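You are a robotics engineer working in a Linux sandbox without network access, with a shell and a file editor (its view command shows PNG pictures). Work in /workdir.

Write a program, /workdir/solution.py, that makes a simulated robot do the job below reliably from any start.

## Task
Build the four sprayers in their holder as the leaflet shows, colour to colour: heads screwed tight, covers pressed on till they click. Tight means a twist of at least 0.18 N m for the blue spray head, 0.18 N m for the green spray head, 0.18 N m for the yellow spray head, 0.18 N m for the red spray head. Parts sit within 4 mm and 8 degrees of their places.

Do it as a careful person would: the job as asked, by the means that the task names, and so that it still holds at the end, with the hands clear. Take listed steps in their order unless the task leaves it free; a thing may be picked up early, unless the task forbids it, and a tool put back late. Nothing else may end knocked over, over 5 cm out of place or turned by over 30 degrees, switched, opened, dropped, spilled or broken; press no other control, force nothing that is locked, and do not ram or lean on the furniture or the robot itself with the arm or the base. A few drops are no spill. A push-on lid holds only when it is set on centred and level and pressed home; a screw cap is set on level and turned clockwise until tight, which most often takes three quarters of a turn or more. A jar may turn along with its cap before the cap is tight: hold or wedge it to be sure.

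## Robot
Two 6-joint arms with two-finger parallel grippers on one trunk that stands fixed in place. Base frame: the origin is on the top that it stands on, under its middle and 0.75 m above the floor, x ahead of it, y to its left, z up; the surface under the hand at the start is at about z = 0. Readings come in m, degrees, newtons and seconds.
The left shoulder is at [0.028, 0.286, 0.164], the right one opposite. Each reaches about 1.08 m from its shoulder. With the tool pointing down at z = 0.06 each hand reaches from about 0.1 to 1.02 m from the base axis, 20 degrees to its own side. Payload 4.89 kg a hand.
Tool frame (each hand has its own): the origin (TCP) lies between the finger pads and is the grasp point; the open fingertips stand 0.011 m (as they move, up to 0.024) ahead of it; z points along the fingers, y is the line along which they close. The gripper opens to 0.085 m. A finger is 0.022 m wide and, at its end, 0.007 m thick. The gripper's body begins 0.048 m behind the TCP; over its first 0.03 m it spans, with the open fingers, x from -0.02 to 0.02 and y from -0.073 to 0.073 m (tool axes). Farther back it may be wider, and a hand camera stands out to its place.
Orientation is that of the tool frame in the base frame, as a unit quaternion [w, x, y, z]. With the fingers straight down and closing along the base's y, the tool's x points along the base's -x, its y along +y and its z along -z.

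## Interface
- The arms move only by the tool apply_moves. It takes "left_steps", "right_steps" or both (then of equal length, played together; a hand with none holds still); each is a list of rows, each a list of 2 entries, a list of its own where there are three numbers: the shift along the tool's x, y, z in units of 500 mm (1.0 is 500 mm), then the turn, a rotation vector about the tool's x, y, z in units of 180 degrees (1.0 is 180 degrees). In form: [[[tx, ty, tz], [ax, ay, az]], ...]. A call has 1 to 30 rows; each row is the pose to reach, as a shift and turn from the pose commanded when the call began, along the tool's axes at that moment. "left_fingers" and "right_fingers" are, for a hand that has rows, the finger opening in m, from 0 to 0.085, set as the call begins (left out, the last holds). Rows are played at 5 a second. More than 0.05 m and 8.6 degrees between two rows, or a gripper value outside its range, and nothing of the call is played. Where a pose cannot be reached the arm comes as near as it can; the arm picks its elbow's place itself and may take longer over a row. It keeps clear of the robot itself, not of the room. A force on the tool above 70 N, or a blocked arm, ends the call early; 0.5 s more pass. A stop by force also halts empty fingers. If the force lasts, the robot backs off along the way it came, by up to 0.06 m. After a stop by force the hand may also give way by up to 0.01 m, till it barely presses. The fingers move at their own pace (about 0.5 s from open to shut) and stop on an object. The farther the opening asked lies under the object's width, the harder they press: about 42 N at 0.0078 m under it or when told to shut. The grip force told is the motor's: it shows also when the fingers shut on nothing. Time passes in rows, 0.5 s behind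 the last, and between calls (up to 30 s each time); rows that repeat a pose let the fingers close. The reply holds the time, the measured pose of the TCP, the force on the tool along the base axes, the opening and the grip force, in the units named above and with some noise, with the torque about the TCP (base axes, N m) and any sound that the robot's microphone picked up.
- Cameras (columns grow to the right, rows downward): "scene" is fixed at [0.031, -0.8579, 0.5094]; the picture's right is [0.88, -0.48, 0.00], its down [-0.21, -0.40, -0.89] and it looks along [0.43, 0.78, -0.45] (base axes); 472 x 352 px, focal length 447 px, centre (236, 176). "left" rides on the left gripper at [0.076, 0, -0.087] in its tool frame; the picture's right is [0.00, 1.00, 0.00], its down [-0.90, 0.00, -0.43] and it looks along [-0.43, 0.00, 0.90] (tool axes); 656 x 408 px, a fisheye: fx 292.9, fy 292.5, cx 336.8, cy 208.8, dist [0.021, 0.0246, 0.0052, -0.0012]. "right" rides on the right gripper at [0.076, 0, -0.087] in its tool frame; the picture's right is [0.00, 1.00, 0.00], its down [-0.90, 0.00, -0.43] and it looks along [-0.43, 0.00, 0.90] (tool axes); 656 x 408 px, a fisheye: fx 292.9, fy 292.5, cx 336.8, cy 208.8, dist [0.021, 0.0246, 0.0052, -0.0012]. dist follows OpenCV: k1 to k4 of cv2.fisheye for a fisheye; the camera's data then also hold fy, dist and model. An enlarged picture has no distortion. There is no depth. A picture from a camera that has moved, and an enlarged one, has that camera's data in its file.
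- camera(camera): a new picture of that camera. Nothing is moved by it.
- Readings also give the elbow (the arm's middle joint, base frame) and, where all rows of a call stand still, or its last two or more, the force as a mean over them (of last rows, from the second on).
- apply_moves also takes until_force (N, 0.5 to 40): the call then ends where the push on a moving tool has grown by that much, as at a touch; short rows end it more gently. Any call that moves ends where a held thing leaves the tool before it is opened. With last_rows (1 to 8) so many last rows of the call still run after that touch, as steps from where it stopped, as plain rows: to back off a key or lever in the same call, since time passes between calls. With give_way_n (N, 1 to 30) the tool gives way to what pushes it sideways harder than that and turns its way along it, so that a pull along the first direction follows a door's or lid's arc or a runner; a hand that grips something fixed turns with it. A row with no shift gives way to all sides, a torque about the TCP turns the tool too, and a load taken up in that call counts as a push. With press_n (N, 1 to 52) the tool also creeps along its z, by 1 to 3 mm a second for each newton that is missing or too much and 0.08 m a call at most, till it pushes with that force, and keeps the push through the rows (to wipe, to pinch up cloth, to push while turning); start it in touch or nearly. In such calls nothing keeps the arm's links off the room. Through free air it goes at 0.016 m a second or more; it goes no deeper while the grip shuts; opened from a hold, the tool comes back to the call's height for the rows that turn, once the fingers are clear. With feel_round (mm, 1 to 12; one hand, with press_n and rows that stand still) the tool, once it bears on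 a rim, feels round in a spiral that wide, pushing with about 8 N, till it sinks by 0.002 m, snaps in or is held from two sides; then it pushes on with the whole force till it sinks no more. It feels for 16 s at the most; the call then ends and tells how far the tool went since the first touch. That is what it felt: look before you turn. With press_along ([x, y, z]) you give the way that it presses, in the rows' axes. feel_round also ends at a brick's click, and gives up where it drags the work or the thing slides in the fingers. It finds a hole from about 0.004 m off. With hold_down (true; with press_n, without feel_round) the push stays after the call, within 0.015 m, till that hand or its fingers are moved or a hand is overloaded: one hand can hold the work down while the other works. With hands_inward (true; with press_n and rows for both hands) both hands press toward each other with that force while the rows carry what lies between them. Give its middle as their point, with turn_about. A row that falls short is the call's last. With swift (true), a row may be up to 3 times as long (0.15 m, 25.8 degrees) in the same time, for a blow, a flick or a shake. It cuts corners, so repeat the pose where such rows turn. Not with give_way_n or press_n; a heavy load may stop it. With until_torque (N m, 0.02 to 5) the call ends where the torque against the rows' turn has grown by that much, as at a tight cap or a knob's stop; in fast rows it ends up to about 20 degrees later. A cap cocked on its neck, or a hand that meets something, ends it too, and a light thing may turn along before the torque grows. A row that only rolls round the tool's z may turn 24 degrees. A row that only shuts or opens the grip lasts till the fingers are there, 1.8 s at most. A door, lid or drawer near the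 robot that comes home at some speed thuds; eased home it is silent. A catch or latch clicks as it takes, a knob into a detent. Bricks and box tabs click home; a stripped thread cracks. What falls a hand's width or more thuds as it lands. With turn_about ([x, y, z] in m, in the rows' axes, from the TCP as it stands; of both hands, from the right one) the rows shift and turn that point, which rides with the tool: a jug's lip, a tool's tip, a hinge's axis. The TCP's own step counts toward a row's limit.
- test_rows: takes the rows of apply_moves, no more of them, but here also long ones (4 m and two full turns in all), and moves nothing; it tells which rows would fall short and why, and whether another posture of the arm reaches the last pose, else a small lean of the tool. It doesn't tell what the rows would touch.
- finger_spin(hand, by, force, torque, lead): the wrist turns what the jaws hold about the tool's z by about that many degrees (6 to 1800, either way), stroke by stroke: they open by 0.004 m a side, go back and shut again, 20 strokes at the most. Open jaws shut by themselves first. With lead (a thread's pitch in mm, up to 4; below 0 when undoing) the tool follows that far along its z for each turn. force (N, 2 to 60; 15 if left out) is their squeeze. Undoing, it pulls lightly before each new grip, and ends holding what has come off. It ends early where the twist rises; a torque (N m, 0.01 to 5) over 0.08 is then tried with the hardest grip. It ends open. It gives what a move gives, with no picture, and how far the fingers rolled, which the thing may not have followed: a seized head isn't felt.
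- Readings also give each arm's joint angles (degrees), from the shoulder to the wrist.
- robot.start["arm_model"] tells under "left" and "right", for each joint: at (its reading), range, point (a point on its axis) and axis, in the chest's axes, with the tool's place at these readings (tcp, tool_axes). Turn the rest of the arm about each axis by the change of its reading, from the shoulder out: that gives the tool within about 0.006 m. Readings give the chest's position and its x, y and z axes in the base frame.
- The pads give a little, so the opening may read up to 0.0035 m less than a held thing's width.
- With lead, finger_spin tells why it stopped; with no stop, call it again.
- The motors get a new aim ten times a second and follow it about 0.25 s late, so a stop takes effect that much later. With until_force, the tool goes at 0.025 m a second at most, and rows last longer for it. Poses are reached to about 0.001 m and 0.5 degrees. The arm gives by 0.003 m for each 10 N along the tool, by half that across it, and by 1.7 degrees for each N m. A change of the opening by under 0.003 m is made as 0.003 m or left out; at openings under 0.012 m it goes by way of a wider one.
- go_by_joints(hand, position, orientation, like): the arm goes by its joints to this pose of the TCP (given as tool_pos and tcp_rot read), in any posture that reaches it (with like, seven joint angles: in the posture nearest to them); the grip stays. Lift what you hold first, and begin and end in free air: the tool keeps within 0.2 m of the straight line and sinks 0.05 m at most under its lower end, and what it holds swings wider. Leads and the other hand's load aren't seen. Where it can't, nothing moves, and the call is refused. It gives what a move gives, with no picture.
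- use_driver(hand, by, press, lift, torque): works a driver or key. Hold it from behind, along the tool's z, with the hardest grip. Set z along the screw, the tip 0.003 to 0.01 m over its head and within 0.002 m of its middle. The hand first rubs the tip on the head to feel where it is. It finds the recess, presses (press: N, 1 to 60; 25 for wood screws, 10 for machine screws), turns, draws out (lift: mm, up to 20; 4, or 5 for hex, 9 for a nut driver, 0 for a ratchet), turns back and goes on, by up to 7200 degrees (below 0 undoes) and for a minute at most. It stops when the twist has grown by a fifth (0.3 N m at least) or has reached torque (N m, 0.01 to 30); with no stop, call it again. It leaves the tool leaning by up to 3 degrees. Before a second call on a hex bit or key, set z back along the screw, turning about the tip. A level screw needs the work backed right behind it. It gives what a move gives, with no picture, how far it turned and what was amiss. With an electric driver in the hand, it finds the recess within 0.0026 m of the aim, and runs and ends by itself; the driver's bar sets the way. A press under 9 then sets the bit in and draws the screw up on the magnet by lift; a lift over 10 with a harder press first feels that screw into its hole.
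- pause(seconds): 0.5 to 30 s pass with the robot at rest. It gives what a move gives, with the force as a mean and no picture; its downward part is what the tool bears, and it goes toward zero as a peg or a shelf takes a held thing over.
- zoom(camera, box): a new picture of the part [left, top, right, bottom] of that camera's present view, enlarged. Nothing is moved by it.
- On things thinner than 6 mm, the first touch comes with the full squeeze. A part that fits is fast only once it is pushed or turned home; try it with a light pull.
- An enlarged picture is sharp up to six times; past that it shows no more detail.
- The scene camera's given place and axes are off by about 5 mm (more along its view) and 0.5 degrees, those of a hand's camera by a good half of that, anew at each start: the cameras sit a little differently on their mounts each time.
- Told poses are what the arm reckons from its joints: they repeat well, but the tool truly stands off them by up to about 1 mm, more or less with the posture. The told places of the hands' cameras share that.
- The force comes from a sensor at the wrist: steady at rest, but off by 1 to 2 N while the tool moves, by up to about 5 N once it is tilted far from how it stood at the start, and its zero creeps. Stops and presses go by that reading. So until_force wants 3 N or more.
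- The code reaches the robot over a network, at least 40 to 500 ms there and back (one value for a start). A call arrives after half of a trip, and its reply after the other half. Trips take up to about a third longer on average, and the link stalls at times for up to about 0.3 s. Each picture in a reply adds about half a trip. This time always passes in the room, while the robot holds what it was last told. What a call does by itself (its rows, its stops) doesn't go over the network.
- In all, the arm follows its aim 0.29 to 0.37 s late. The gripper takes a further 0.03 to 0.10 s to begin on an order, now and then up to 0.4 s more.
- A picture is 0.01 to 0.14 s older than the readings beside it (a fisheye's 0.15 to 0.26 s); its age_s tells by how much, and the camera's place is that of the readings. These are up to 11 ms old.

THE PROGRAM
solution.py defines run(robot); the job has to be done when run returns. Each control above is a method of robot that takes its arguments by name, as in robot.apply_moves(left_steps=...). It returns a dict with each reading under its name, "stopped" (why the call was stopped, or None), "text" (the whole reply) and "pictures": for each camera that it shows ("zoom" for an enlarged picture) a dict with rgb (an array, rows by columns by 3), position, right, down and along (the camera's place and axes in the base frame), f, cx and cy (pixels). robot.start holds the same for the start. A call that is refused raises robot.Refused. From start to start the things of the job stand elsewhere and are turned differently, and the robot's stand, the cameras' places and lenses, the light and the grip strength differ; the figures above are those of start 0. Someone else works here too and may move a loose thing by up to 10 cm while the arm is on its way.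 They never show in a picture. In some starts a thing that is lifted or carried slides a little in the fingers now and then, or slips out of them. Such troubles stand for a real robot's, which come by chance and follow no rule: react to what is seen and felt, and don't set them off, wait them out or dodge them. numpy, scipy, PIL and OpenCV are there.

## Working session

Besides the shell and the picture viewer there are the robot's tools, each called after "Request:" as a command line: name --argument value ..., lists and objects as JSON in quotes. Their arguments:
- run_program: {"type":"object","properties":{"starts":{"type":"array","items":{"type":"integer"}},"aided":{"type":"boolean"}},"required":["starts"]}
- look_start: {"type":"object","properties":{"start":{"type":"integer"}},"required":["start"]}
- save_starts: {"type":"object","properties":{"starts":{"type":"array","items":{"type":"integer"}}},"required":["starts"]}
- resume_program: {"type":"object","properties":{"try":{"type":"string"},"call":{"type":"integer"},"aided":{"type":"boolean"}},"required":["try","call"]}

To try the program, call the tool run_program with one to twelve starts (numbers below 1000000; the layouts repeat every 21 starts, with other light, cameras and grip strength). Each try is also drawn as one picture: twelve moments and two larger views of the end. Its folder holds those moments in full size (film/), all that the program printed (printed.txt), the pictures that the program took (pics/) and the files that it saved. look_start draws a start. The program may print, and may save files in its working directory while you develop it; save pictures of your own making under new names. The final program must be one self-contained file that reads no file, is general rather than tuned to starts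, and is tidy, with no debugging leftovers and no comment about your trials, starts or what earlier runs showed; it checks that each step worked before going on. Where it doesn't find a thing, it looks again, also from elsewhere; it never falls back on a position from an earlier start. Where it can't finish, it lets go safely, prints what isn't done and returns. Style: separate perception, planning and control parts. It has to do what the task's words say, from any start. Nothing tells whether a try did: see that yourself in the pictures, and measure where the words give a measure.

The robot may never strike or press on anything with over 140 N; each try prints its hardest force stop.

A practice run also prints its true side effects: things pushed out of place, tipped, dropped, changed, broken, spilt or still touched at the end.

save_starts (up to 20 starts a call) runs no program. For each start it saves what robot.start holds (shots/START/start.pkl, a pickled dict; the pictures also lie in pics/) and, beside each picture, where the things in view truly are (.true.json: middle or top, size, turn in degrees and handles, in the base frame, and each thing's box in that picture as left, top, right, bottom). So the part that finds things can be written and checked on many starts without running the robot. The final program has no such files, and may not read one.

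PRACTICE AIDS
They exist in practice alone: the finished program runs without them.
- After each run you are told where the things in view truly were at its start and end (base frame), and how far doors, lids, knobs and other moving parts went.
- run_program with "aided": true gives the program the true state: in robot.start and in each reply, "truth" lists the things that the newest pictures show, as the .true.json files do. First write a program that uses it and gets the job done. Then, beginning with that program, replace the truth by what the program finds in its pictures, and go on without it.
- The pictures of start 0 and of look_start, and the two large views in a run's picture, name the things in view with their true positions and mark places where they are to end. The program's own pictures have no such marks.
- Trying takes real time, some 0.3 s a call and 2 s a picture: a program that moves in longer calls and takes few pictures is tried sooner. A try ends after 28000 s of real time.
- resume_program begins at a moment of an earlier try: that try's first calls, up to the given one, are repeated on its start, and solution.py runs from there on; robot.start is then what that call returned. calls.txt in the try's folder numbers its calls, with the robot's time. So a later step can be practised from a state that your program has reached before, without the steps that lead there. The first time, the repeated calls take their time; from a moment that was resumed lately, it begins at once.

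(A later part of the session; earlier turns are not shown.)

```bash
cd /workdir; cat src/j_job.py
```

```text
# A stretch of the thread: where it ends, how far below the head the hand aims so as to press on it,
# the longest stroke, the turn for each row, and the twist that ends a stroke.
Stage = namedtuple("Stage", "end preload stroke step torque")


class Screwing:
    """Screws the head in an arm's hand tight, from where it rests on the thread.

    The hand goes gently where the collar meets the gasket. From there on it presses firmly, or the head
    would bind well before the thread ends.
    """

    WINDING = 809            # the length of the thread
    STAGES = (Stage(505, 2.5 * MM, 165, 8, 0.3), Stage(565, 2.5 * MM, 12, 3, 0.3),
              Stage(785, 7.5 * MM, 165, 6, 0.3), Stage(np.inf, 7.5 * MM, 24, 0.8, 0.2))
    HARD_PRELOAD = 11 * MM   # for a head that binds early
    LEAD = 3.5 * MM / 360    # how far the head sinks for each degree
    TIGHT = 0.4              # N m; well over what is asked, since the reading scatters

    def __init__(self, arm, opening):
        self.arm, self.opening = arm, opening
        self.axis, self.top = shift(*arm.load.pose[:2, 3]), arm.pose[2, 3]
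        self.idle, self.turned, self.preload = arm.reading("ft_torque")[2], 0.0, 0.0

    @property
    def twist(self):
        return self.arm.reading("ft_torque")[2] - self.idle

    def round_axis(self, angle, pose):
        return self.axis @ turn(Z, angle) @ inverse(self.axis) @ pose

    def at_height(self, height):
        return shift(z=height - self.arm.aim[2, 3]) @ self.arm.aim

    def press(self, preload):
        self.preload = preload
        target = self.at_height(self.arm.pose[2, 3] - preload)
        if separation(self.arm.aim, target)[0] > 3 * MM:
            self.arm.play(straight(self.arm.aim, target, 3 * MM))

    def ease(self):
        """Takes the push and the twist off the head."""
        unwound = self.round_axis(np.clip(2 * self.twist, 0, 2), self.at_height(self.top - min(self.LEAD * self.turned, HEAD.bears)))
        self.arm.play(straight(self.arm.aim, unwound, 3 * MM))

    def wind(self, angle, step, **options):
        """Turns clockwise. True if the twist ended that early."""
        before = self.at_height(self.arm.pose[2, 3] - self.preload)
        angles = np.linspace(0, angle, int(np.ceil(angle / step - 1e-6)) + 1)[1:]
        stopped = self.arm.play([shift(z=-self.LEAD * a) @ self.round_axis(-a, before) for a in angles], **options)
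        self.turned -= heading(self.arm.aim @ inverse(before))
        return bool(stopped)

    def regrip(self):
        """Lets go, winds the wrist back by half a turn above the head, and takes the head again."""
        self.ease()
        arm, head, low = self.arm, self.arm.load, self.arm.aim
        high, target = shift(z=0.036) @ low, self.round_axis(180, low)
        arm.load = None
        arm.set_fingers(self.opening)
        arm.move([high, *(self.round_axis(angle, high) for angle in np.linspace(0, 180, 24))])
        arm.feel_to(target)
        if separation(arm.pose, target)[0] > 3 * MM:
            raise Trouble(f"the fingers met something on their way to the {head}")
        arm.set_fingers(0)
        arm.load, arm.grip = head, arm.grip._replace(tool=inverse(head.pose) @ arm.aim)

    def holds(self):
        """Tries the head in small steps. True if it takes a tight head's twist."""
        self.press(max(self.preload, self.STAGES[-1].preload))
        for _ in range(5):
            self.wind(0.6, 0.6)
            if self.twist > self.TIGHT:
                return True
        return False

    def run(self):
        binds = False
        for _ in range(50):
            stage = next(stage for stage in self.STAGES if self.turned < stage.end - 4)
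            room = winding_room(self.arm.linkage, self.arm.joints)
            if room < min(stage.stroke, 25):
                self.regrip()
                continue
            self.press(self.HARD_PRELOAD if binds else stage.preload)
            if self.wind(min(room, stage.stroke, stage.end - self.turned), stage.step, until_torque=stage.torque) and self.holds():
                self.ease()
                if binds or self.turned > self.WINDING - 14:
                    return
                binds = True
        raise Trouble(f"the {self.arm.load} does not get tight")


class Builder:
    """Puts the sprayers together, step by step as the leaflet shows."""

    CLEAR_HEIGHT = 0.175   # above this, nothing that lies or stands about is in the way
    PATIENCE = 55          # how many times in all a part is taken or tried

    def __init__(self, cell):
        self.cell, self.world = cell, cell.world
        self.colours = list(COLOURS[::-1])   # the sprayers that can still be finished

    def build(self):
        self.cell.survey()
        for _ in range(self.PATIENCE):
            kind = next((kind for kind in STEPS if self.pending(kind)), None)
            if kind is None:
                return
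            try:
                self.advance(kind)
            except Trouble as trouble:
                print(f"Setback: {trouble}.")
                if not self.recover():
                    raise Trouble("a part cannot be laid down") from None

    def pending(self, kind):
        return [colour for colour in self.colours if not self.world.fitted(kind, colour)]

    def give_up(self, colours, reason):
        print(f"Leaving the {' and the '.join(colours)} sprayer: {reason}.")
        self.colours = [colour for colour in self.colours if colour not in colours]

    def seats(self, kind, colour):
        seat = self.world.seat(kind, colour)
        return twins(kind, seat @ turn(Z, Screwing.WINDING) if kind is HEAD else seat)

    def advance(self, kind):
        """Fits one more part of a kind, or else does something that makes that possible."""
        cell, world, linkages = self.cell, self.world, self.cell.linkages
        for part in world.missing:
            if part.last_pose is not None:
                return cell.search(part)
        parts = [(part, colour) for colour in self.pending(kind) for part in world.parts
                 if part.kind is kind and not part.fitted and (kind is TUBE or part.colour == colour)]
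        wanted = [(part, colour, self.seats(kind, colour)) for part, colour in parts if part.pose is not None]
        if plan := plan_next(world, linkages, wanted):
            return self.carry_out(*plan)
        if wanted and world.shunned:
            return world.shunned.clear()
        if wanted:
            return self.give_up(self.pending(kind), f"no hand can get at its {kind.name}")
        cell.search_table([part for part, _ in parts])
        if all(part.pose is None for part, _ in parts):
            self.give_up(self.pending(kind), f"its {kind.name} is nowhere to be seen")

    def carry_out(self, transfer, colour):
        """Takes a part and fits it onto the sprayer of a colour, or else lays it down."""
        arm, place = self.cell.arm_of(transfer.linkage), transfer.part.pose
        try:
            self.pick(arm, transfer)
            place = transfer.goal
            self.mount(arm, transfer, colour) if colour else self.set_down(arm, transfer)
        except Trouble as trouble:
            if not isinstance(trouble, Mishap):
                self.world.shunned.append((arm.linkage, place @ transfer.grip.tool))
            raise

    def pick(self, arm, transfer):
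        """Takes a part as planned, looking again on the way."""
        cell, part, grip = self.cell, transfer.part, transfer.grip
        pose, end = part.pose @ grip.tool, transfer.goal @ grip.tool
        above, then = shift(*way_out(part, pose)) @ pose, [pose, shift(z=0.08) @ end, end]
        cell.make_room(arm, [above, *then])
        afar = cell.space(arm, (part,)).reach(above, pose[:3, 3] - 0.16 * pose[:3, 2] - above[:3, 3], hand_with(transfer.opening), 0.012)
        if afar[2, 3] > above[2, 3] + 0.04 and above[2, 3] < self.CLEAR_HEIGHT:
            cell.travel(arm, afar, transfer.opening, then)
            self.check_on(arm, part, 58)
            pose = part.pose @ grip.tool
            arm.line(shift(*way_out(part, pose)) @ pose)
        else:
            cell.travel(arm, above, transfer.opening, then)
        self.check_on(arm, part, 50)
        pose, way = part.pose @ grip.tool, way_out(part, part.pose @ grip.tool)
        if cell.space(arm, (part,)).along(run_of(pose, way), hand_with(transfer.opening), -FAR) < -0.5 * MM:
            raise Mishap(f"the way to the {part} is no longer free")
        arm.line(shift(*way) @ pose)
        arm.feel_to(pose, 5)
        if separation(arm.pose, pose)[0] > 2.5 * MM:
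            part.forget()
            raise Trouble(f"the fingers met something on their way to the {part}")
        arm.set_fingers(0)
        if not arm.pinches(grip.width):
            part.forget()
            arm.set_fingers(transfer.opening)
            raise Trouble(f"the fingers did not close on the {part} as they should")
        arm.load, arm.grip, arm.way_back = part, grip, transfer._replace(goal=part.pose, release=transfer.opening)
        cell.rise(arm, clearing_height(self.world, part))

    def check_on(self, arm, part, field):
        """Makes sure that a part and its neighbours still are where they were seen."""
        self.world.review([self.cell.look(arm, part.centre, field)], part.centre, 0.13)
        if part.pose is None:
            raise Mishap(f"the {part} is no longer where it was")

    def look_at_load(self, arm):
        """Corrects how the part in the hand is held. False if it does not show as it should."""
        part, tool = arm.load, arm.pose
        part.pose = tool @ inverse(arm.grip.tool)
        pose = fit_in_hand(part, tool, self.cell.look(arm, part.corners, 34))
        if pose is not None:
            part.pose, arm.grip = pose, arm.grip._replace(tool=inverse(pose) @ tool)
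        return pose is not None

    def let_go(self, arm, pose, opening):
        """Leaves the part in the hand at a pose, and draws the hand up."""
        part, arm.load = arm.load, None
        part.pose = pose
        arm.set_fingers(opening)
        self.cell.rise(arm, max(self.CLEAR_HEIGHT, part.corners[:, 2].max() + 0.035), without=(part,))

    def set_down(self, arm, transfer):
        """Lays the part in the hand on a free spot."""
        part = arm.load
        self.cell.travel(arm, shift(z=LIFT) @ transfer.goal @ arm.grip.tool, then=[transfer.goal @ arm.grip.tool])
        sure = self.look_at_load(arm)
        pose = transfer.goal @ arm.grip.tool
        if sure:
            arm.hop(shift(z=0.025) @ pose)
            arm.feel_to(shift(z=6 * MM) @ pose, 3)
        if not sure or arm.pose[2, 3] - pose[2, 3] < 8 * MM:
            arm.feel_to(shift(z=-6 * MM) @ pose, 3, 2 * MM)
        sure &= abs(arm.pose[2, 3] - pose[2, 3]) < 5 * MM
        self.let_go(arm, transfer.goal, transfer.release)
        if not sure:
            part.forget()

    def aim(self, arm, goal, colour):
        """Looks at the part in the hand and at what it goes onto. Returns its seat as those pictures have it."""
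        cell, part, kind = self.cell, arm.load, arm.load.kind
        above = shift(z=kind.rise) @ goal @ arm.grip.tool
        aside = shift(*-0.07 * unit(above[:3, 0] * [1, 1, 0]) + 0.02 * Z) @ above
        way = np.array([above, between(above, aside, 0.5), aside])
        if kind in (BOTTLE, TUBE) or cell.space(arm, alone=True).along(way, arm.hand) < 5 * MM:
            aside = above
        cell.travel(arm, aside, then=[goal @ arm.grip.tool])
        if not self.look_at_load(arm):
            raise Mishap(f"the {part} is not held as it was taken")
        if kind not in (HEAD, COVER):
            return goal
        base = self.world.fitted(TUBE if kind is HEAD else HEAD, colour)
        view = cell.look(arm, carry(base.pose, marked_point(base.kind)), 30)
        if self.world.refit(base, [view], ON_SEAT, (4, 2, 1)) is False and kind is HEAD:
            base.forget()
            raise Trouble(f"the {base} is not in its place")
        if kind is COVER:
            return nearest_twin(COVER, self.world.seat(COVER, colour), goal)
        return shift(*base.pose[:2, 3] - goal[:2, 3]) @ goal

    def lower(self, arm, seat, rings):
        """Lowers the part in the hand onto its seat, trying round it where it catches. True if it got there."""
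        part, kind, short = arm.load, arm.load.kind, arm.grip.short
        slack = 7 * MM if kind is COVER else min(np.interp(0.65, (0, 1), (kind.bears, kind.entry)), 0.025)
        for offset in probes(kind, arm.aim, rings):
            poses = [pose @ arm.grip.tool for pose in way_in(kind, seat, offset, short or -8 * MM)]
            arm.hop(poses[0])
            if not arm.feel(poses[1:]) and not short:
                break
            if part.pose[2, 3] - seat[2, 3] < short + slack and (kind is not COVER or self.click(arm)):
                return True
        arm.line(shift(z=seat[2, 3] + kind.rise - part.pose[2, 3]) @ arm.aim)
        return False

    def click(self, arm):
        """Presses the cover in the hand down. True if it clicks."""
        for force in 26, 34:
            arm.feel_to(shift(z=-0.025) @ arm.aim, force, MM)
            if "snap" in self.cell.link.sounds or "click" in self.cell.link.sounds:
                return True
        return False

    def mount(self, arm, transfer, colour):
        """Fits the part in the hand onto the sprayer of a colour, and checks that it is there."""
        part, kind = arm.load, arm.load.kind
        self.cell.link.sounds = ""
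        for rings in 1, 2:
            seat = self.aim(arm, transfer.goal, colour)
            if self.lower(arm, seat, rings):
                break
        else:
            raise Trouble(f"the {part} does not go onto its seat")
        part.fitted, part.colour = True, colour
        if kind is HEAD:
            seat = self.screw(arm, seat, transfer.release)
        self.let_go(arm, seat, transfer.release)
        seen = self.world.refit(part, [self.cell.look(arm, part.corners)], ON_SEAT, (4, 2, 1))
        if not kind.bears:
            distance, part.pose = misfit(kind, part.pose, seat)[0], seat
            if seen is False or distance > 4 * MM:
                part.forget()
                raise Trouble(f"the {part} does not sit as it should")

    def screw(self, arm, start, opening):
        """Screws the head in the hand tight and returns its pose. One that is on its thread is never lifted again."""
        head, screwing = arm.load, Screwing(arm, opening)
        try:
            screwing.run()
        except Trouble as trouble:
            self.give_up([head.colour], trouble)
            arm.load, head.fitted = head, False
        return start @ turn(Z, -screwing.turned)

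    def recover(self):
        """Brings both hands, empty, up into free air. True if that worked."""
        cell = self.cell
        for arm in cell.arms:
            for attempt in range(4):
                try:
                    cell.rise(arm, self.CLEAR_HEIGHT + 0.03)
                    if arm.load:
                        release = attempt < 2 and plan_release(self.world, cell.linkages, arm.linkage, arm.load, arm.grip)
                        self.set_down(arm, release or arm.way_back)
                    break
                except Trouble as trouble:
                    print(f"While clearing the {arm.side} hand: {trouble}.")
        return not any(arm.load for arm in cell.arms)


def run(robot):
    builder = Builder(Cell(robot))
    try:
        builder.build()
    except Trouble as trouble:
        print(f"Stopped: {trouble}.")
    builder.recover()
    undone = [f"{colour} {kind.name}" for kind in STEPS for colour in COLOURS if not builder.world.fitted(kind, colour)]
    print("Not fitted: " + ", ".join(undone) + "." if undone else "All four sprayers are built.")
```

```bash
cd /workdir; cat tmp/sim1.txt | grep -E "GIVE UP|TROUBLE" | sed -E 's/\[.*//' | cut -c1-90 | sort | uniq -c | sort -rn; grep -c "^==" tmp/sim1.txt; grep "^==" tmp/sim1.txt | grep -c "left 0"; grep "GIVE UP" tmp/sim1.txt | cut -c1-150 | head -60
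```

```text
     49    pick blue bottle 
      7    pick green pump cover 
      7    GIVE UP no hand can get at its neck ring 
      4    GIVE UP no hand can get at its pump cover 
      2    pick yellow bottle 
      1    pick green neck ring 
      1    GIVE UP no hand can get at its spray head 
      1    GIVE UP no hand can get at its dip tube 
60
54
   GIVE UP no hand can get at its pump cover [264. -24.  13.] rel [-46. -79.  13.] tilt 90 tmp/snap_17_117_46.pkl
   GIVE UP no hand can get at its neck ring [313. -75.  30.] rel [ 55. -32.  30.] tilt 83 tmp/snap_18_118_10.pkl
   GIVE UP no hand can get at its neck ring [ 233. -147.   21.] rel [127. -61.  21.] tilt 90 tmp/snap_3_123_12.pkl
   GIVE UP no hand can get at its spray head [428. 123.  16.] rel [-143.   82.   16.] tilt 100 tmp/snap_8_128_32.pkl
   GIVE UP no hand can get at its pump cover [292.  -7.  30.] rel [-13. -54.  30.] tilt 90 tmp/snap_8_128_41.pkl
   GIVE UP no hand can get at its neck ring [ 317. -376.   29.] rel [305.  22.  29.] tilt 90 tmp/snap_11_131_12.pkl
   GIVE UP no hand can get at its neck ring [134. 340.  21.] rel [-259. -160.   21.] tilt 90 tmp/snap_13_133_14.pkl
   GIVE UP no hand can get at its neck ring [355. 127.  21.] rel [-147.   61.   21.] tilt 90 [232.   4.  21.] rel [-24. -62.  21.] tilt 90 tmp/snap_16
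   GIVE UP no hand can get at its dip tube [ 394. -245.    8.] rel [175.  50.   8.] tilt 86 tmp/snap_17_137_17.pkl
   GIVE UP no hand can get at its neck ring [313. -75.  30.] rel [ 55. -32.  30.] tilt 83 tmp/snap_18_138_8.pkl
   GIVE UP no hand can get at its pump cover [-51. 288.  13.] rel [-307. -296.   13.] tilt 90 tmp/snap_15_155_38.pkl
   GIVE UP no hand can get at its neck ring [313. -75.  30.] rel [ 55. -32.  30.] tilt 83 tmp/snap_18_158_12.pkl
   GIVE UP no hand can get at its pump cover [ 538. -277.   13.] rel [258. 192.  13.] tilt 90 tmp/snap_18_158_46.pkl
```

```bash
cd /workdir; cat src/c_models.py
```

```text
def upright_round(tone, *profile, hole=None, at=(0, 0)):
    return Solid(spindle(*profile, at=at), tone, hole=hole and spindle(*hole), corner=99)


# A place at which the fingers can close on a part: the middle between the two contacts (mm, in the
# part's axes), the closing axis, the width there (mm), how far past that middle the fingertips may
# go (mm, best first), a cost that ranks it among the part's other pinches, how far the fingers may
# lean, and how far short of the seat they stop (mm), so that the part slides the rest of the way.
Pinch = namedtuple("Pinch", "point axis width depths cost tilt short", defaults=(180, 0))


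@dataclass(eq=False)
class Kind:
    """A kind of thing. A part's origin is the middle of its foot, and z is up when it is fitted."""
    name: str
    shape: Shape
    tones: tuple = (OWN,)     # the tones by which it is seen
    period: float = 360       # it looks the same after this turn about z
    rests: tuple = (-Z,)      # directions that can point down when it lies about, the handiest first
    pinches: tuple = ()       # the pinches by which it can be fitted
    spares: tuple = ()        # those that are only good for moving it about
    seat: float = 0.0         # height of its origin above the table once it is fitted
    bears: float = 0.0        # how far above its seat it comes to rest before it is turned or pressed
    entry: float = 0.0        # how far above its seat it catches if it is off centre
    play: float = 0.0         # it goes on from at least one point of a grid this fine
    rise: float = 0.06        # how far above its seat it is clear of everything that it enters
    slant: float = 60         # how far the tool may lean when it is fitted


POCKET_PITCH = 109.6 * MM
HOLDER = Kind("holder", Shape(
    Solid(slab((-213, 213), (-39, 39), (0, 38.7)), GREY),
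    Solid(slab((-233, 233), (-12, 12), (0, 9)), GREY),
    *(Solid(slab((-30, 30), (-37, -27.7), (38.7, 39)) + (k - 1.5) * POCKET_PITCH * X, colour)
      for k, colour in enumerate(COLOURS))), tones=COLOURS)
RACK = Kind("tube rack", Shape(
    Solid(slab((-129, 129), (-24, 24), (0, 8)), GREY),
    *(upright_round(GREY, (8.5, 8), (8.5, 58), at=(68.3 * (k - 1.5), 0)) for k in range(4)), spacing=3 * MM),
    tones=(GREY,), period=180)
STAND = Kind("head stand", Shape(
    Solid(slab((-129, 129), (-39.3, 39.3), (0, 8)), GREY),
    *(Solid(rounded(27, 47, 13, (8, 24)) + 68.3 * (k - 1.5) * MM * X, CLEAR, corner=13) for k in range(4)), spacing=3 * MM),
    tones=(GREY,), period=180)

# The leaflet leans back from the middle of its foot. Its dark print and its blank paper are given as
# lines on the sheet: from and to across it, and the height, in mm.
LEAFLET_LEAN = turn(Y, 30)
LEAFLET = Kind("leaflet", Shape(Solid(carry(LEAFLET_LEAN, slab((0, 3), (-208, 208), (0, 302))), WHITE), spacing=0.05))
LEAFLET_INK = ((-195, 195, 283), (-195, 195, 291), (-190, -115, 204), (12, 88, 70), (12, 88, 62), (112, 192, 62))
LEAFLET_PAPER = ((-190, 190, 232), (-190, 190, 150), (-190, -115, 178), (12, 190, 110), (112, 192, 82), (12, 190, 30))

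BOTTLE = Kind("bottle", Shape(
    Solid(rounded(56.2, 44.2, 13, (47, 96)), OWN, sleeve=True, corner=13),
    Solid(rounded(56, 44, 13, (0, 110)), CLEAR, corner=13),
    Solid(rounded(44, 38, 15, (110, 118)), CLEAR, corner=15),
    upright_round(CLEAR, (13.7, 118), (13.7, 146))),
    period=180, rests=(-Z, -Y, -X), seat=0.006, entry=0.033, play=2.5 * MM,
    pinches=(Pinch((0, 0, 92), Y, 44, (9, 2), 0), Pinch((0, 0, 92), X, 56, (9, 2), 0.6),
             Pinch((0, 0, 132), Y, 27, (9,), 3), Pinch((0, 0, 132), X, 27, (9,), 3),
             Pinch((0, 0, 132), unit(X + Y), 27, (9,), 3), Pinch((0, 0, 132), unit(X - Y), 27, (9,), 3)),
    spares=(Pinch((0, 0, 45), Y, 44, (9,), 2), Pinch((0, 0, 45), X, 56, (9,), 2)))
RING = Kind("neck ring", Shape(upright_round(OWN, (20.7, 0), (20.7, 11), hole=((14.65, 0), (14.65, 11)))),
            period=0, rests=(-Z, -X), seat=0.122, entry=0.03, play=1.2 * MM,
            pinches=(Pinch((0, 0, 5.5), Y, 41.4, (2.5, 0), 0), Pinch((0, 0, 5.5), Y, 41.4, (-2,), 1.4, tilt=20)))
TUBE = Kind("dip tube", Shape(
    upright_round(WHITE, (2.4, 0), (2.4, 126)),
    upright_round(WHITE, (2.4, 126), (8, 136.5)),
    upright_round(BLACK, (12.7, 136.5), (12.7, 139)),
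    upright_round(WHITE, (6, 139), (6, 151))),
    tones=(BLACK,), period=0, rests=(-Z, unit(-X - 0.075 * Z)), seat=0.016, entry=0.136, play=7 * MM, rise=0.16,
    pinches=(Pinch((0, 0, 146), Y, 12, (3.5,), 0, tilt=20), Pinch((0, 0, 108), Y, 4.8, (6, 2.5, 0), 1, short=50),
             Pinch((0, 0, 80), Y, 4.8, (6, 2.5, 0), 2.5, short=78)),
    spares=(Pinch((0, 0, 50), Y, 4.8, (4, 2), 3), Pinch((0, 0, 20), Y, 4.8, (4, 2), 3.5)))
HEAD = Kind("spray head", Shape(
    upright_round(OWN, (17.5, 0), (17.5, 18.8), (17.1, 22.2)),
    upright_round(OWN, (12.25, 22.2), (12.25, 33.6)),
    Solid(np.r_[slab((-22.7, 31.1), (-10.75, 10.75), (33.6, 33.7)), slab((-27.6, 35.9), (-12, 12), (46.4, 46.5))], OWN),
    Solid(slab((26.3, 34.4), (-6, 6), (20, 33.6)), WHITE),
    Solid(np.r_[slab((26.3, 34.4), (-6, 6), (20, 20.1)), slab((39, 43), (-6.75, 6.75), (4, 4.1))], WHITE),
    Solid(slab((-15.5, 23.65), (-7.85, 7.85), (46.5, 57.3), 0.8), WHITE),
    Solid(slab((36, 50.4), (-7.85, 7.85), (35, 50.2), 0.8), WHITE)),
    rests=(-Z, unit(-X - 0.22 * Z), unit(Y + 0.18 * Z), unit(-Y + 0.18 * Z), unit(X - 0.24 * Z), Z),
    seat=0.134, bears=5.5 * MM, entry=0.0195, play=1.2 * MM, slant=5,
    pinches=(Pinch((0, 0, 40), Y, 24, (7, 4), 0),),
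    spares=(Pinch((25, 0, 41), Y, 24, (5,), 1.5), Pinch((-17, 0, 41), Y, 24, (5,), 1.5), Pinch((0, 0, 10), Y, 35, (6,), 1.5),
            Pinch((11.4, 0, 44), X, 78, (8, 5, 2), 3), Pinch((0, 0, 28.6), Z, 57.3, (12, 7), 3)))
COVER = Kind("pump cover", Shape(Solid(slab((-30.4, 30.4), (-13.1, 13.1), (0, 15.5), 1.2), OWN)),
             period=180, rests=(-Z, -Y, -X, Z), seat=0.181, bears=1.3 * MM, entry=0.01, play=2 * MM, rise=0.05, slant=20,
             pinches=(Pinch((0, 0, 8), Y, 26.2, (5, 2), 0),),
             spares=(Pinch((0, 0, 8), X, 60.8, (5, 2), 2), *(Pinch((x, 0, 8), Y, 26.2, (5, 2), 1.5) for x in (-20, 20))))
STEPS = (BOTTLE, RING, TUBE, HEAD, COVER)


@dataclass(eq=False)
class Thing:
    kind: Kind
    colour: str = ""
    pose: np.ndarray = None   # None while its place is not known
    fitted: bool = False
    last_pose: np.ndarray = None

    def forget(self):
        self.last_pose, self.pose, self.fitted = self.pose, None, False

    def __str__(self):
        return f"{self.colour} {self.kind.name}".strip()

    @property
    def tones(self):
        return tuple(self.colour if tone == OWN else tone for tone in self.kind.tones)

    @property
    def corners(self):
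        return carry(self.pose, self.kind.shape.corners)

    @property
    def centre(self):
        return carry(self.last_pose if self.pose is None else self.pose, self.kind.shape.centre)


def resting(shape, down, yaw=0.0, level=0.0):
    """The pose of a shape that lies with the given direction down, its centre above the origin."""
    axis = np.cross(down, -Z)
    pose = turn(Z, yaw) @ turn(unit(axis) if axis.any() else X, angle_between(down, -Z))
    centre = carry(pose, shape.centre)
    return shift(-centre[0], -centre[1], level - carry(pose, shape.corners)[:, 2].min()) @ pose


def balls(start, end, count, radius):
    """A row of spheres (x, y, z, radius) from start to end."""
    centres = np.linspace(start, end, count, axis=-2)
    return np.concatenate([centres, np.full((*centres.shape[:-1], 1), radius)], -1)


def finger_joint(opening):
    """Where the joint behind a finger pad stands in the tool's y and z, in mm."""
    swing = opening / MM / 2 - 5.7
    return np.array([0, 13.2 + swing, np.sqrt(57.5 ** 2 - swing ** 2) - 77.5])


def fingertip(opening):
    """How far the fingertips stand ahead of the TCP."""
    return (finger_joint(opening)[2] + 44.5) * MM


@lru_cache(maxsize=None)
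def hand_spheres(opening):
    """The gripper and its camera as spheres in the tool frame."""
    half, tip, joint = opening / MM / 2, fingertip(opening) / MM, finger_joint(opening)
    knuckle = joint + [0, 18, -6.5]
    root = np.array([0, 55.2, -63.5]) + np.array([0, 6.9, -23.8]) * opening / 0.085
    finger = np.concatenate(
        [balls((x, half + 3.75, tip - 3.75), (x, half + 3.75, tip - 33.75), 5, 3.75) for x in (-7.25, 0, 7.25)]
        + [balls((0, half + 7.5, tip - 12.5), (0, half + 7.5, tip - 36), 4, 7.5), balls(knuckle, root, 4, 10)]
        + [balls(joint + x * X, knuckle + x * X, 2, 7.5) for x in (-7, 7)]
        + [balls(joint + x * X, (x, 13.2, -77.5), 5, 6.5) for x in (-12, 12)])
    body = np.concatenate([
        balls((0, -10, -69.5), (0, 10, -69.5), 2, 20), balls((0, -28, -92), (0, 28, -92), 2, 28),
        balls((0, 0, -112), (0, 0, -150), 2, 40), balls((-40, 0, -104), (79, 0, -103), 4, 27)])
    return np.concatenate([finger, finger * [1, -1, 1, 1], body]) * MM


def carry_spheres(poses, spheres):
    """Spheres carried by one pose or by an array of poses."""
    centres = spheres[:, :3] @ np.swapaxes(poses[..., :3, :3], -1, -2) + poses[..., None, :3, 3]
    return np.concatenate([centres, np.broadcast_to(spheres[:, 3:], (*centres.shape[:-1], 1))], -1)


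class Linkage:
    """One six-joint arm, elbow up. The left one is the mirror image of the right one."""

    UPPER, FORE, OFFSET, WRIST, TOOL = 0.425, 0.392, 0.134, 0.1, 0.242
    LOW, HIGH = np.array([-130, -60, 12, -60, 18, -172]), np.array([160, 105, 156, 265, 162, 172])

    def __init__(self, side, start):
        self.side = side
        self.mirror = np.array([1, 1 if side == "right" else -1, 1])
        self.shoulder = np.add(start["chest position"], start["arm_model"][side]["point"][0]) * self.mirror

    @property
    def column(self):
        """The part of the arm that stays where it is, as spheres."""
        return balls(self.shoulder * self.mirror - 0.1 * Z, self.shoulder * self.mirror, 5, 0.066)

    def strain(self, joints):
        """A cost that grows where the arm is folded, stretched or near the end of a joint's travel."""
        margin = np.minimum(joints - self.LOW, self.HIGH - joints)
        return (np.maximum(1 - margin / [15, 20, 30, 20, 25, 15], 0) ** 2).sum(-1) * 2

    def _frames(self, joints):
        pan, lift, bend, pitch, yaw, roll = np.moveaxis(np.radians(joints), -1, 0)[..., None]
        out, across = np.cos(pan) * X + np.sin(pan) * Y, np.cos(pan) * Y - np.sin(pan) * X
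        elbow = self.shoulder + self.UPPER * (np.sin(lift) * out + np.cos(lift) * Z)
        cuff = elbow + self.FORE * (np.sin(lift + bend) * out + np.cos(lift + bend) * Z)
        link = np.cos(lift + bend - pitch) * out - np.sin(lift + bend - pitch) * Z
        z = np.cos(yaw) * across + np.sin(yaw) * np.cross(across, link)
        x = -np.cos(roll) * link - np.sin(roll) * np.cross(z, link)
        return across, elbow, cuff, link, cuff + self.OFFSET * across + self.WRIST * link, x, z

    def pose(self, joints):
        """The tool's pose at the given joint angles (any leading dimensions)."""
        *_, wrist, x, z = self._frames(joints)
        x, z, point = x * self.mirror, z * self.mirror, (wrist + self.TOOL * z) * self.mirror
        top = np.stack([x, np.cross(z, x), z, point], -1)
        return np.concatenate([top, np.broadcast_to([0, 0, 0, 1], (*top.shape[:-2], 1, 4))], -2)

    def solve(self, poses):
        """Joint angles for tool poses; NaN where a pose is out of reach."""
        x, z, point = (np.asarray(poses)[..., :3, k] * self.mirror for k in (0, 2, 3))
        wrist = point - self.TOOL * z - self.shoulder
        with np.errstate(invalid="ignore"):
            radius = np.hypot(wrist[..., 0], wrist[..., 1])
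            pan = np.arctan2(wrist[..., 1], wrist[..., 0]) - np.arcsin(self.OFFSET / radius)
            pan = (pan + 0.9 * np.pi) % (2 * np.pi) - 0.9 * np.pi
            out = np.cos(pan)[..., None] * X + np.sin(pan)[..., None] * Y
            across = np.cross(Z, out)
            link = unit(np.cross(z, across))
            cuff = wrist - self.OFFSET * across - self.WRIST * link
            reach, height = (cuff * out).sum(-1), cuff[..., 2]
            bend = np.arccos((reach ** 2 + height ** 2 - self.UPPER ** 2 - self.FORE ** 2) / (2 * self.UPPER * self.FORE))
            lift = np.arctan2(reach, height) - np.arctan2(self.FORE * np.sin(bend), self.UPPER + self.FORE * np.cos(bend))
            pitch = lift + bend + np.arctan2(link[..., 2], (link * out).sum(-1))
            roll = np.arctan2(-(x * np.cross(z, link)).sum(-1), -(x * link).sum(-1))
            joints = np.degrees(np.stack([pan, lift, bend, pitch, np.arccos((z * across).sum(-1)), roll], -1))
            valid = np.all((joints > self.LOW) & (joints < self.HIGH), -1) & (radius > 0.19)
        return np.where(valid[..., None], joints, np.nan)

    def spheres(self, joints):
        """The upper arm, the forearm and the wrist, each as spheres."""
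        across, elbow, cuff, link, wrist, _, z = self._frames(joints)
        shoulder = self.shoulder + 0 * elbow
        upper = [balls(shoulder + 0.05 * across, shoulder + 0.15 * across, 3, 0.066),
                 balls(shoulder + 0.138 * across, elbow + 0.138 * across, 10, 0.058)]
        fore = [balls(elbow + 0.15 * across, elbow, 4, 0.066), balls(elbow + 0.007 * across, cuff + 0.007 * across, 10, 0.048)]
        hand = [balls(cuff - 0.01 * across, cuff + self.OFFSET * across, 4, 0.048),
                balls(cuff + self.OFFSET * across - 0.02 * link, wrist, 4, 0.048), balls(wrist - 0.02 * z, wrist + 0.08 * z, 3, 0.046)]
        return [np.concatenate(part, -2) * [*self.mirror, 1] for part in (upper, fore, hand)]

    def all_spheres(self, joints, opening):
        return np.concatenate([*self.spheres(joints), carry_spheres(self.pose(joints), hand_spheres(opening))], -2)

    def bulk(self, joints):
        """The arm as spheres, with a few large ones for its fingers."""
        hand = hand_spheres(0.0)
        hand = np.concatenate([hand[hand[:, 3] > 0.015], balls((0, -0.035, -0.02), (0, 0.035, -0.02), 2, 0.035)])
        return np.concatenate([*self.spheres(joints), carry_spheres(self.pose(joints), hand)], -2)
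```

```bash
cd /workdir; cat exp/debug.py; grep -E "^-- (DROP|searched|flipped|lowered|screwed)|GIVE UP|TROUBLE" runs/045_start59/log.txt | cut -c1-200 | tail -22
```

```text
# ---- development hooks (not part of the program)
import pickle as _pk, time as _tm, traceback as _tb
_LOG=open('log.txt','w');_S={'n':0,'cell':None,'truth':{},'views':[]}
def _log(*a): print(*a,file=_LOG,flush=True)
def _f(v,k=1000,d=1): return '['+' '.join('%.*f'%(d,x*k) for x in np.ravel(v))+']'
_call=Link.call
class _Cut(BaseException): pass
def _c(self,control,**kw):
    if _S['n']>globals().get('MAXCALLS',1100) or _tm.process_time()>globals().get('MAXCPU',600): raise _Cut()
    r=_call(self,control,**kw);_S['n']+=1;_S['fresh']=r.get('truth',[])
    if control!='zoom':
        s='left' if 'left_steps' in kw else 'right' if 'right_steps' in kw else _S.get('side','left');_S['side']=s;R=self.readings
        q=Rotation.from_quat(np.roll(R[s+'_tcp_rot'],-1)).as_matrix()
        _log('  #%d t%.0f'%(_S['n'],R['time_s']),s[0],len(kw.get(s+'_steps',[])),' '.join('%s=%.3g'%(k.split('_')[-1],v) for k,v in kw.items() if 'steps' not in k),_f(R[s+'_tool_pos']),'yaw %.1f'%np.degrees(np.arctan2(-q[0,1],q[1,1])),'F',_f(R[s+'_force'],1),'Tz %.2f'%R[s+'_ft_torque'][2],'w %.1f %.0f'%(R[s+'_gripper_width']*1000,R[s+'_grasp_force']),'q %.0f'%R[s+'_joint angles'][6],(r['stopped'] or '').split(';')[0].replace('stopped in ','').replace('the force on the tool changed by as much as was asked','touch')[:120],r.get('heard',''),' '.join('NOTE '+l[:200] for l in r['text'].split('\n') if not l.startswith(('left','right','chest','time_s','stopped','heard','truth','head pan','stops so far'))))
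    else: _log('  #%d zoom'%_S['n'],kw['camera'])
    return r
Link.call=_c
_mv=Arm.move
def _m(self,poses,fingers=None):
    _mv(self,poses,fingers);d,a=separation(self.pose,poses[-1])
    if d>0.0018 or a>1: _log('     off by',_f(self.pose[:3,3]-poses[-1][:3,3]),'%.1f deg'%a)
Arm.move=_m
def _true(thing,pose):
    c=carry(pose,thing.kind.shape.centre)
    x=[t for t in _S.get('fresh',[]) if t['name'].split()[-1]==thing.kind.name.split()[-1] and (thing.kind is TUBE or t['name'].startswith(thing.colour))]
    if not x: return ''
    t=min(x,key=lambda t:np.linalg.norm(c-t['centre']))
    return 'ERR %s yaw %.1f tilt %.1f/%d'%(_f(c-t['centre']),wrapped(heading(pose)-t['yaw'],thing.kind.period) if thing.kind.period else 0,angle_between(pose[:3,2],Z),t['tilt'])
_fit=fit;_S['quiet']=0
def fit(thing,pose,views,others,pivot,spread,reaches):
    r=_fit(thing,pose,views,others,pivot,spread,reaches)
    if not _S['quiet']:
        m=shift(*marked_point(thing.kind));d=inverse(pivot)@r.pose@inverse(pose)@pivot
        _log('     fit',thing,'%d/%d'%(r.agreed.sum(),r.expected.sum()),'moved',_f(d[:3,3]),_f(rotation_vector(d),1),_true(thing,r.pose))
        _S['fits'].append((_S['n'],thing.kind.name,thing.colour,pose,r.pose,pivot,spread,reaches,[(o.kind.name,o.colour,o.pose) for o in others if o is not thing and o.pose is not None]))
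    return r
_S['fits']=[]
_det=World.detect
def _d(self,views,wanted):
    _S['quiet']+=1;wanted=list(wanted);_det(self,views,wanted);_S['quiet']-=1
    _log('   detect',len(views),'views:',', '.join('%s %s'%(t,'MISSING' if t.pose is None else _f(t.centre,d=0)+' t%.0f'%angle_between(t.pose[:3,2],Z)) for t in wanted))
World.detect=_d
_srch=Cell.search
def _s(self,part):
    _S['watch']=part;_S['seen']=None;n=_S['n']
    try: _srch(self,part)
    finally:
        _S['watch']=None;t=_S['seen']
        _log('-- searched',part,'calls',_S['n']-n,'NOT FOUND' if part.pose is None else 'at %s tilt %.0f'%(_f(part.centre,d=0),angle_between(part.pose[:3,2],Z)),'FITTED'*part.fitted,'| true',t and '%s tilt %d'%(_f(t['centre'],d=0),t['tilt']))
Cell.search=_s
_look=Cell.look
def _l(self,arm,points,field=40):
    v=_look(self,arm,points,field);p=_S.get('watch')
    for t in _S['fresh'] if p else ():
        if t['name'].split()[-1]==p.kind.name.split()[-1] and (t['tilt']>15 if p.kind is TUBE else t['name'].startswith(p.colour)): _S['seen']=t
    _S['views'].append((_S['n'],arm.side,v.told,v.focal,v.middle,np.concatenate([[*a.linkage.column,*a.spheres] for a in self.arms]).astype(np.float32),cv2.imencode('.png',v.rgb[:,:,::-1])[1] if _KEEP else None,arm.pose))
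    return v
_KEEP=False
Cell.look=_l
def _state(b):
    w=b.world;return dict(n=_S['n'],scene=w.fixtures[-1].pose[:3,3],wall=w.wall,things=[(t.pose,t.colour,t.fitted,t.last_pose) for t in (w.holder,w.rack,w.stand,w.leaflet,*w.parts)],lens=[(a.lens.correction,a.lens.table) for a in b.cell.arms])
_S['states']=[]
def _dump(): _pk.dump({k:_S[k] for k in('states','fits','views')},open('debug.pkl','wb'))
_adv=Builder.advance
def _a(self,kind):
    _S['states'].append(_state(self));_log('== advance',kind.name,self.pending(kind),'after call',_S['n'],'cpu %.0f'%_tm.process_time())
    try: return _adv(self,kind)
    except Trouble as t: _log('!! TROUBLE',t);raise
Builder.advance=_a
_pick=Builder.pick
def _p(self,arm,T):
    _log('-- pick',T.part,_f(T.part.centre,d=0),T.linkage.side,'cost %.1f slant %.0f w %.0f open %.0f release %.0f'%(T.cost,slant_of(T.part.pose@T.grip.tool),T.grip.width*1000,T.opening*1000,T.release*1000),'to',_f(T.goal[:3,3]))
    return _pick(self,arm,T)
Builder.pick=_p
_screw=Builder.screw
def _sc(self,arm,start,opening):
    p=_screw(self,arm,start,opening);_log('-- screwed',arm.load,'heading %.1f'%heading(p),'Tz %.2f'%arm.reading('ft_torque')[2]);return p
Builder.screw=_sc
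_low=Builder.lower
def _lo(self,arm,seat,rings):
    n=_S['n'];part=arm.load;ok=_low(self,arm,seat,rings)
    _log('-- lowered',part,ok,'calls',_S['n']-n,'at',_f(part.pose[:3,3]-seat[:3,3]),'seat',_f(seat[:3,3]-self.world.seat(part.kind,min(COLOURS,key=lambda c:np.linalg.norm((self.world.seat(RING,c)-seat)[:2,3])))[:3,3]));return ok
Builder.lower=_lo
_fih=fit_in_hand
def fit_in_hand(part,tool,view):
    p0=part.pose;p=_fih(part,tool,view);pv=tool@shift(z=0.018)
    if p is not None: d=inverse(pv)@p@inverse(p0)@pv;_log('     inhand',part,_f(d[:3,3]),_f(rotation_vector(d),1),'close %.2f'%closeness(part,p,view))
    return p
_gu=Builder.give_up
def _g(self,colours,reason): _log('!! GIVE UP',colours,reason);_gu(self,colours,reason)
Builder.give_up=_g
_run=run
def run(robot):
    if 'STATE' in globals():
        st=_pk.loads(STATE);_S['n']=st['n']
        robot.start['pictures']['scene']={'position':st['scene']}
        def sv(self):
            w=self.world;w.wall=st['wall'];self.unseen=[]
            for t,x in zip((w.holder,w.rack,w.stand,w.leaflet,*w.parts),st['things']): t.pose,t.colour,t.fitted,t.last_pose=x
            for a,x in zip(self.arms,st['lens']): a.lens.correction,a.lens.table=x
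        Cell.survey=sv
    try: _run(robot)
    except _Cut: _log('!! CUT');print('CUT')
    except Exception: _log(_tb.format_exc());print(_tb.format_exc()[-700:])
    finally: _dump();print('calls',_S['n'],'cpu %.0f'%_tm.process_time())
-- lowered green neck ring True calls 2 at [0.0 0.0 0.3] seat [0.0 0.0 0.0]
-- lowered blue neck ring True calls 2 at [0.0 0.0 -0.4] seat [0.0 0.0 0.0]
-- lowered dip tube True calls 3 at [0.0 0.0 0.1] seat [0.0 0.0 0.0]
-- lowered dip tube True calls 3 at [0.0 0.0 -0.1] seat [0.0 0.0 0.0]
-- lowered dip tube True calls 3 at [0.0 0.0 -0.0] seat [0.0 0.0 0.0]
-- lowered dip tube True calls 3 at [0.0 0.0 0.0] seat [0.0 0.0 0.0]
-- lowered red spray head False calls 15 at [0.6 -1.0 60.0] seat [-0.1 -0.4 0.0]
-- lowered red spray head True calls 16 at [-1.8 1.1 7.4] seat [-0.3 -0.4 0.0]
-- screwed red spray head heading -95.4 Tz 0.07
-- lowered green spray head False calls 15 at [-0.6 1.0 60.0] seat [-0.4 0.7 0.0]
-- lowered green spray head True calls 36 at [-1.2 -2.1 7.5] seat [-0.3 0.4 0.0]
-- screwed green spray head heading 157.3 Tz 0.12
-- lowered yellow spray head True calls 2 at [0.0 0.0 6.1] seat [-0.0 -0.2 0.0]
-- screwed yellow spray head heading -90.2 Tz 0.02
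!! TROUBLE the blue spray head has slipped
-- searched blue spray head calls 6 at [172 132 29] tilt 0  | true [173 132 29] tilt 0
-- lowered blue spray head True calls 14 at [-0.6 1.0 6.3] seat [0.2 0.6 0.0]
-- screwed blue spray head heading -91.3 Tz 0.33
-- lowered red pump cover True calls 3 at [0.0 0.0 -1.0] seat [0.0 0.0 0.0]
-- lowered yellow pump cover True calls 3 at [0.0 0.0 -1.2] seat [0.0 0.0 0.0]
-- lowered green pump cover True calls 3 at [0.0 0.0 -0.7] seat [0.0 0.0 0.0]
-- lowered blue pump cover True calls 3 at [0.0 0.0 -0.6] seat [0.0 0.0 0.0]
```

```bash
cd /workdir; grep -hE "^-- (lowered)" runs/045_start*/log.txt | grep "spray head" | cut -c1-150; grep -hE "^-- (screwed)" runs/045_start*/log.txt | cut -c1-120 | awk '{print $0}' | head -50
```

```text
-- lowered yellow spray head True calls 2 at [0.0 0.0 5.4] seat [0.8 0.3 0.0]
-- lowered green spray head True calls 2 at [0.0 0.0 5.8] seat [0.1 -0.5 0.0]
-- lowered blue spray head True calls 2 at [0.0 0.0 5.6] seat [0.6 0.0 0.0]
-- lowered red spray head True calls 4 at [-1.2 0.0 5.6] seat [0.6 -0.7 0.0]
-- lowered yellow spray head True calls 10 at [-0.6 -1.0 6.6] seat [0.2 0.5 0.0]
-- lowered green spray head True calls 10 at [-0.6 -1.0 5.4] seat [0.2 0.4 0.0]
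-- lowered red spray head True calls 2 at [0.0 0.0 6.1] seat [1.2 -0.1 0.0]
-- lowered blue spray head True calls 2 at [-0.0 0.0 5.8] seat [1.1 -0.2 0.0]
-- lowered red spray head True calls 10 at [-0.6 -1.0 5.9] seat [1.8 -0.5 0.0]
-- lowered yellow spray head True calls 4 at [-1.2 0.0 5.7] seat [0.4 -0.5 0.0]
-- lowered blue spray head True calls 2 at [0.0 0.0 5.9] seat [0.5 0.3 0.0]
-- lowered green spray head True calls 2 at [0.0 0.0 6.2] seat [0.2 0.5 0.0]
-- lowered red spray head True calls 4 at [-1.2 0.0 5.4] seat [0.8 -0.0 0.0]
-- lowered yellow spray head True calls 4 at [-1.2 0.0 5.0] seat [0.2 -0.0 0.0]
-- lowered green spray head True calls 4 at [-1.2 0.0 5.4] seat [1.6 -0.1 0.0]
-- lowered blue spray head False calls 15 at [-0.6 1.0 60.0] seat [-1.1 0.6 0.0]
-- lowered blue spray head True calls 24 at [2.4 -0.0 6.9] seat [-0.9 -0.0 0.0]
-- lowered red spray head True calls 2 at [0.0 0.0 6.1] seat [1.0 -0.3 0.0]
-- lowered yellow spray head True calls 2 at [0.0 0.0 6.3] seat [1.0 0.2 0.0]
-- lowered green spray head True calls 4 at [-1.2 0.0 6.0] seat [1.6 0.1 0.0]
-- lowered blue spray head True calls 2 at [0.0 0.0 5.9] seat [1.3 -0.2 0.0]
-- lowered red spray head True calls 4 at [-1.2 0.0 5.5] seat [0.4 -0.6 0.0]
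-- lowered yellow spray head True calls 4 at [-1.2 0.0 5.9] seat [1.9 0.3 0.0]
-- lowered green spray head True calls 2 at [0.0 0.0 5.6] seat [-1.0 0.7 0.0]
-- lowered blue spray head True calls 2 at [0.0 0.0 5.2] seat [-1.0 0.7 0.0]
-- lowered red spray head True calls 4 at [-1.2 0.0 10.0] seat [0.0 -1.1 0.0]
-- lowered yellow spray head True calls 2 at [0.0 0.0 5.1] seat [0.5 -0.3 0.0]
-- lowered green spray head True calls 2 at [0.0 0.0 10.7] seat [-0.1 -1.4 0.0]
-- lowered blue spray head True calls 2 at [0.0 0.0 5.0] seat [0.5 -0.1 0.0]
-- lowered green spray head True calls 10 at [-0.6 -1.0 5.7] seat [1.1 0.3 0.0]
-- lowered blue spray head True calls 6 at [1.2 -0.0 5.2] seat [0.4 0.4 0.0]
-- lowered red spray head True calls 4 at [-1.2 0.0 6.3] seat [0.4 0.1 0.0]
-- lowered red spray head True calls 4 at [1.2 -0.0 6.2] seat [0.0 0.0 0.0]
-- lowered yellow spray head False calls 15 at [-0.6 1.0 60.0] seat [0.3 -0.3 0.0]
-- lowered yellow spray head False calls 39 at [-1.2 2.1 60.0] seat [0.1 -0.6 0.0]
-- lowered yellow spray head True calls 2 at [0.0 0.0 6.0] seat [0.7 -0.9 0.0]
-- lowered green spray head False calls 15 at [-0.6 1.0 60.0] seat [1.1 -0.5 0.0]
-- lowered green spray head False calls 39 at [-1.2 2.1 60.0] seat [0.7 -0.2 0.0]
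-- lowered green spray head True calls 2 at [0.0 0.0 6.6] seat [1.4 0.4 0.0]
-- lowered blue spray head True calls 2 at [0.0 0.0 5.8] seat [1.4 -0.9 0.0]
-- lowered blue spray head True calls 4 at [-1.2 0.0 5.5] seat [0.8 -0.8 0.0]
-- lowered red spray head True calls 4 at [1.2 -0.0 5.3] seat [0.1 -0.9 0.0]
-- lowered yellow spray head True calls 2 at [0.0 0.0 5.2] seat [0.5 0.2 0.0]
-- lowered green spray head True calls 10 at [-0.6 -1.0 5.0] seat [0.8 -0.0 0.0]
-- lowered red spray head False calls 15 at [0.6 -1.0 60.0] seat [-0.1 -0.4 0.0]
-- lowered red spray head True calls 16 at [-1.8 1.1 7.4] seat [-0.3 -0.4 0.0]
-- lowered green spray head False calls 15 at [-0.6 1.0 60.0] seat [-0.4 0.7 0.0]
-- lowered green spray head True calls 36 at [-1.2 -2.1 7.5] seat [-0.3 0.4 0.0]
-- lowered yellow spray head True calls 2 at [0.0 0.0 6.1] seat [-0.0 -0.2 0.0]
-- lowered blue spray head True calls 14 at [-0.6 1.0 6.3] seat [0.2 0.6 0.0]
-- lowered red spray head True calls 4 at [-1.2 0.0 5.4] seat [-0.1 -0.5 0.0]
-- lowered yellow spray head True calls 6 at [-1.2 0.0 5.9] seat [-1.1 1.1 0.0]
-- lowered green spray head True calls 2 at [0.0 0.0 5.8] seat [0.7 0.3 0.0]
-- lowered blue spray head True calls 2 at [0.0 0.0 5.6] seat [0.5 -0.1 0.0]
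-- screwed yellow spray head heading -95.0 Tz 0.10
-- screwed green spray head heading -90.9 Tz 0.09
-- screwed blue spray head heading -92.8 Tz 0.08
-- screwed red spray head heading -93.8 Tz 0.08
-- screwed yellow spray head heading -95.4 Tz 0.08
-- screwed green spray head heading -93.2 Tz 0.08
-- screwed red spray head heading -92.9 Tz 0.00
-- screwed blue spray head heading -93.8 Tz 0.08
-- screwed red spray head heading -93.4 Tz 0.11
-- screwed yellow spray head heading -91.5 Tz 0.09
-- screwed blue spray head heading -90.9 Tz 0.17
-- screwed green spray head heading -91.5 Tz 0.10
-- screwed red spray head heading -91.7 Tz 0.08
-- screwed yellow spray head heading -89.7 Tz 0.11
-- screwed green spray head heading -91.2 Tz 0.13
-- screwed blue spray head heading -93.2 Tz 0.11
-- screwed red spray head heading -92.8 Tz 0.07
-- screwed yellow spray head heading -89.8 Tz 0.05
-- screwed green spray head heading -89.4 Tz 0.08
-- screwed blue spray head heading -92.1 Tz 0.03
-- screwed red spray head heading -91.4 Tz 0.06
-- screwed yellow spray head heading -91.2 Tz 0.15
-- screwed green spray head heading -90.2 Tz 0.07
-- screwed blue spray head heading -90.6 Tz 0.06
-- screwed red spray head heading -91.1 Tz 0.10
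-- screwed yellow spray head heading -91.2 Tz 0.10
-- screwed green spray head heading -90.5 Tz 0.07
-- screwed blue spray head heading -88.8 Tz 0.28
-- screwed green spray head heading -89.6 Tz 0.09
-- screwed blue spray head heading -96.3 Tz 0.04
-- screwed red spray head heading -89.9 Tz 0.08
-- screwed red spray head heading -93.5 Tz 0.13
-- screwed yellow spray head heading -94.4 Tz 0.08
-- screwed green spray head heading -93.6 Tz 0.08
-- screwed blue spray head heading -90.7 Tz 0.29
-- screwed blue spray head heading -90.8 Tz 0.10
-- screwed red spray head heading -89.8 Tz 0.11
-- screwed yellow spray head heading -92.7 Tz 0.05
-- screwed green spray head heading -89.8 Tz 0.10
-- screwed red spray head heading -95.4 Tz 0.07
-- screwed green spray head heading 157.3 Tz 0.12
-- screwed yellow spray head heading -90.2 Tz 0.02
-- screwed blue spray head heading -91.3 Tz 0.33
-- screwed red spray head heading -89.8 Tz 0.08
-- screwed yellow spray head heading -94.2 Tz 0.09
-- screwed green spray head heading -89.5 Tz 0.12
-- screwed blue spray head heading -89.4 Tz 0.10
```

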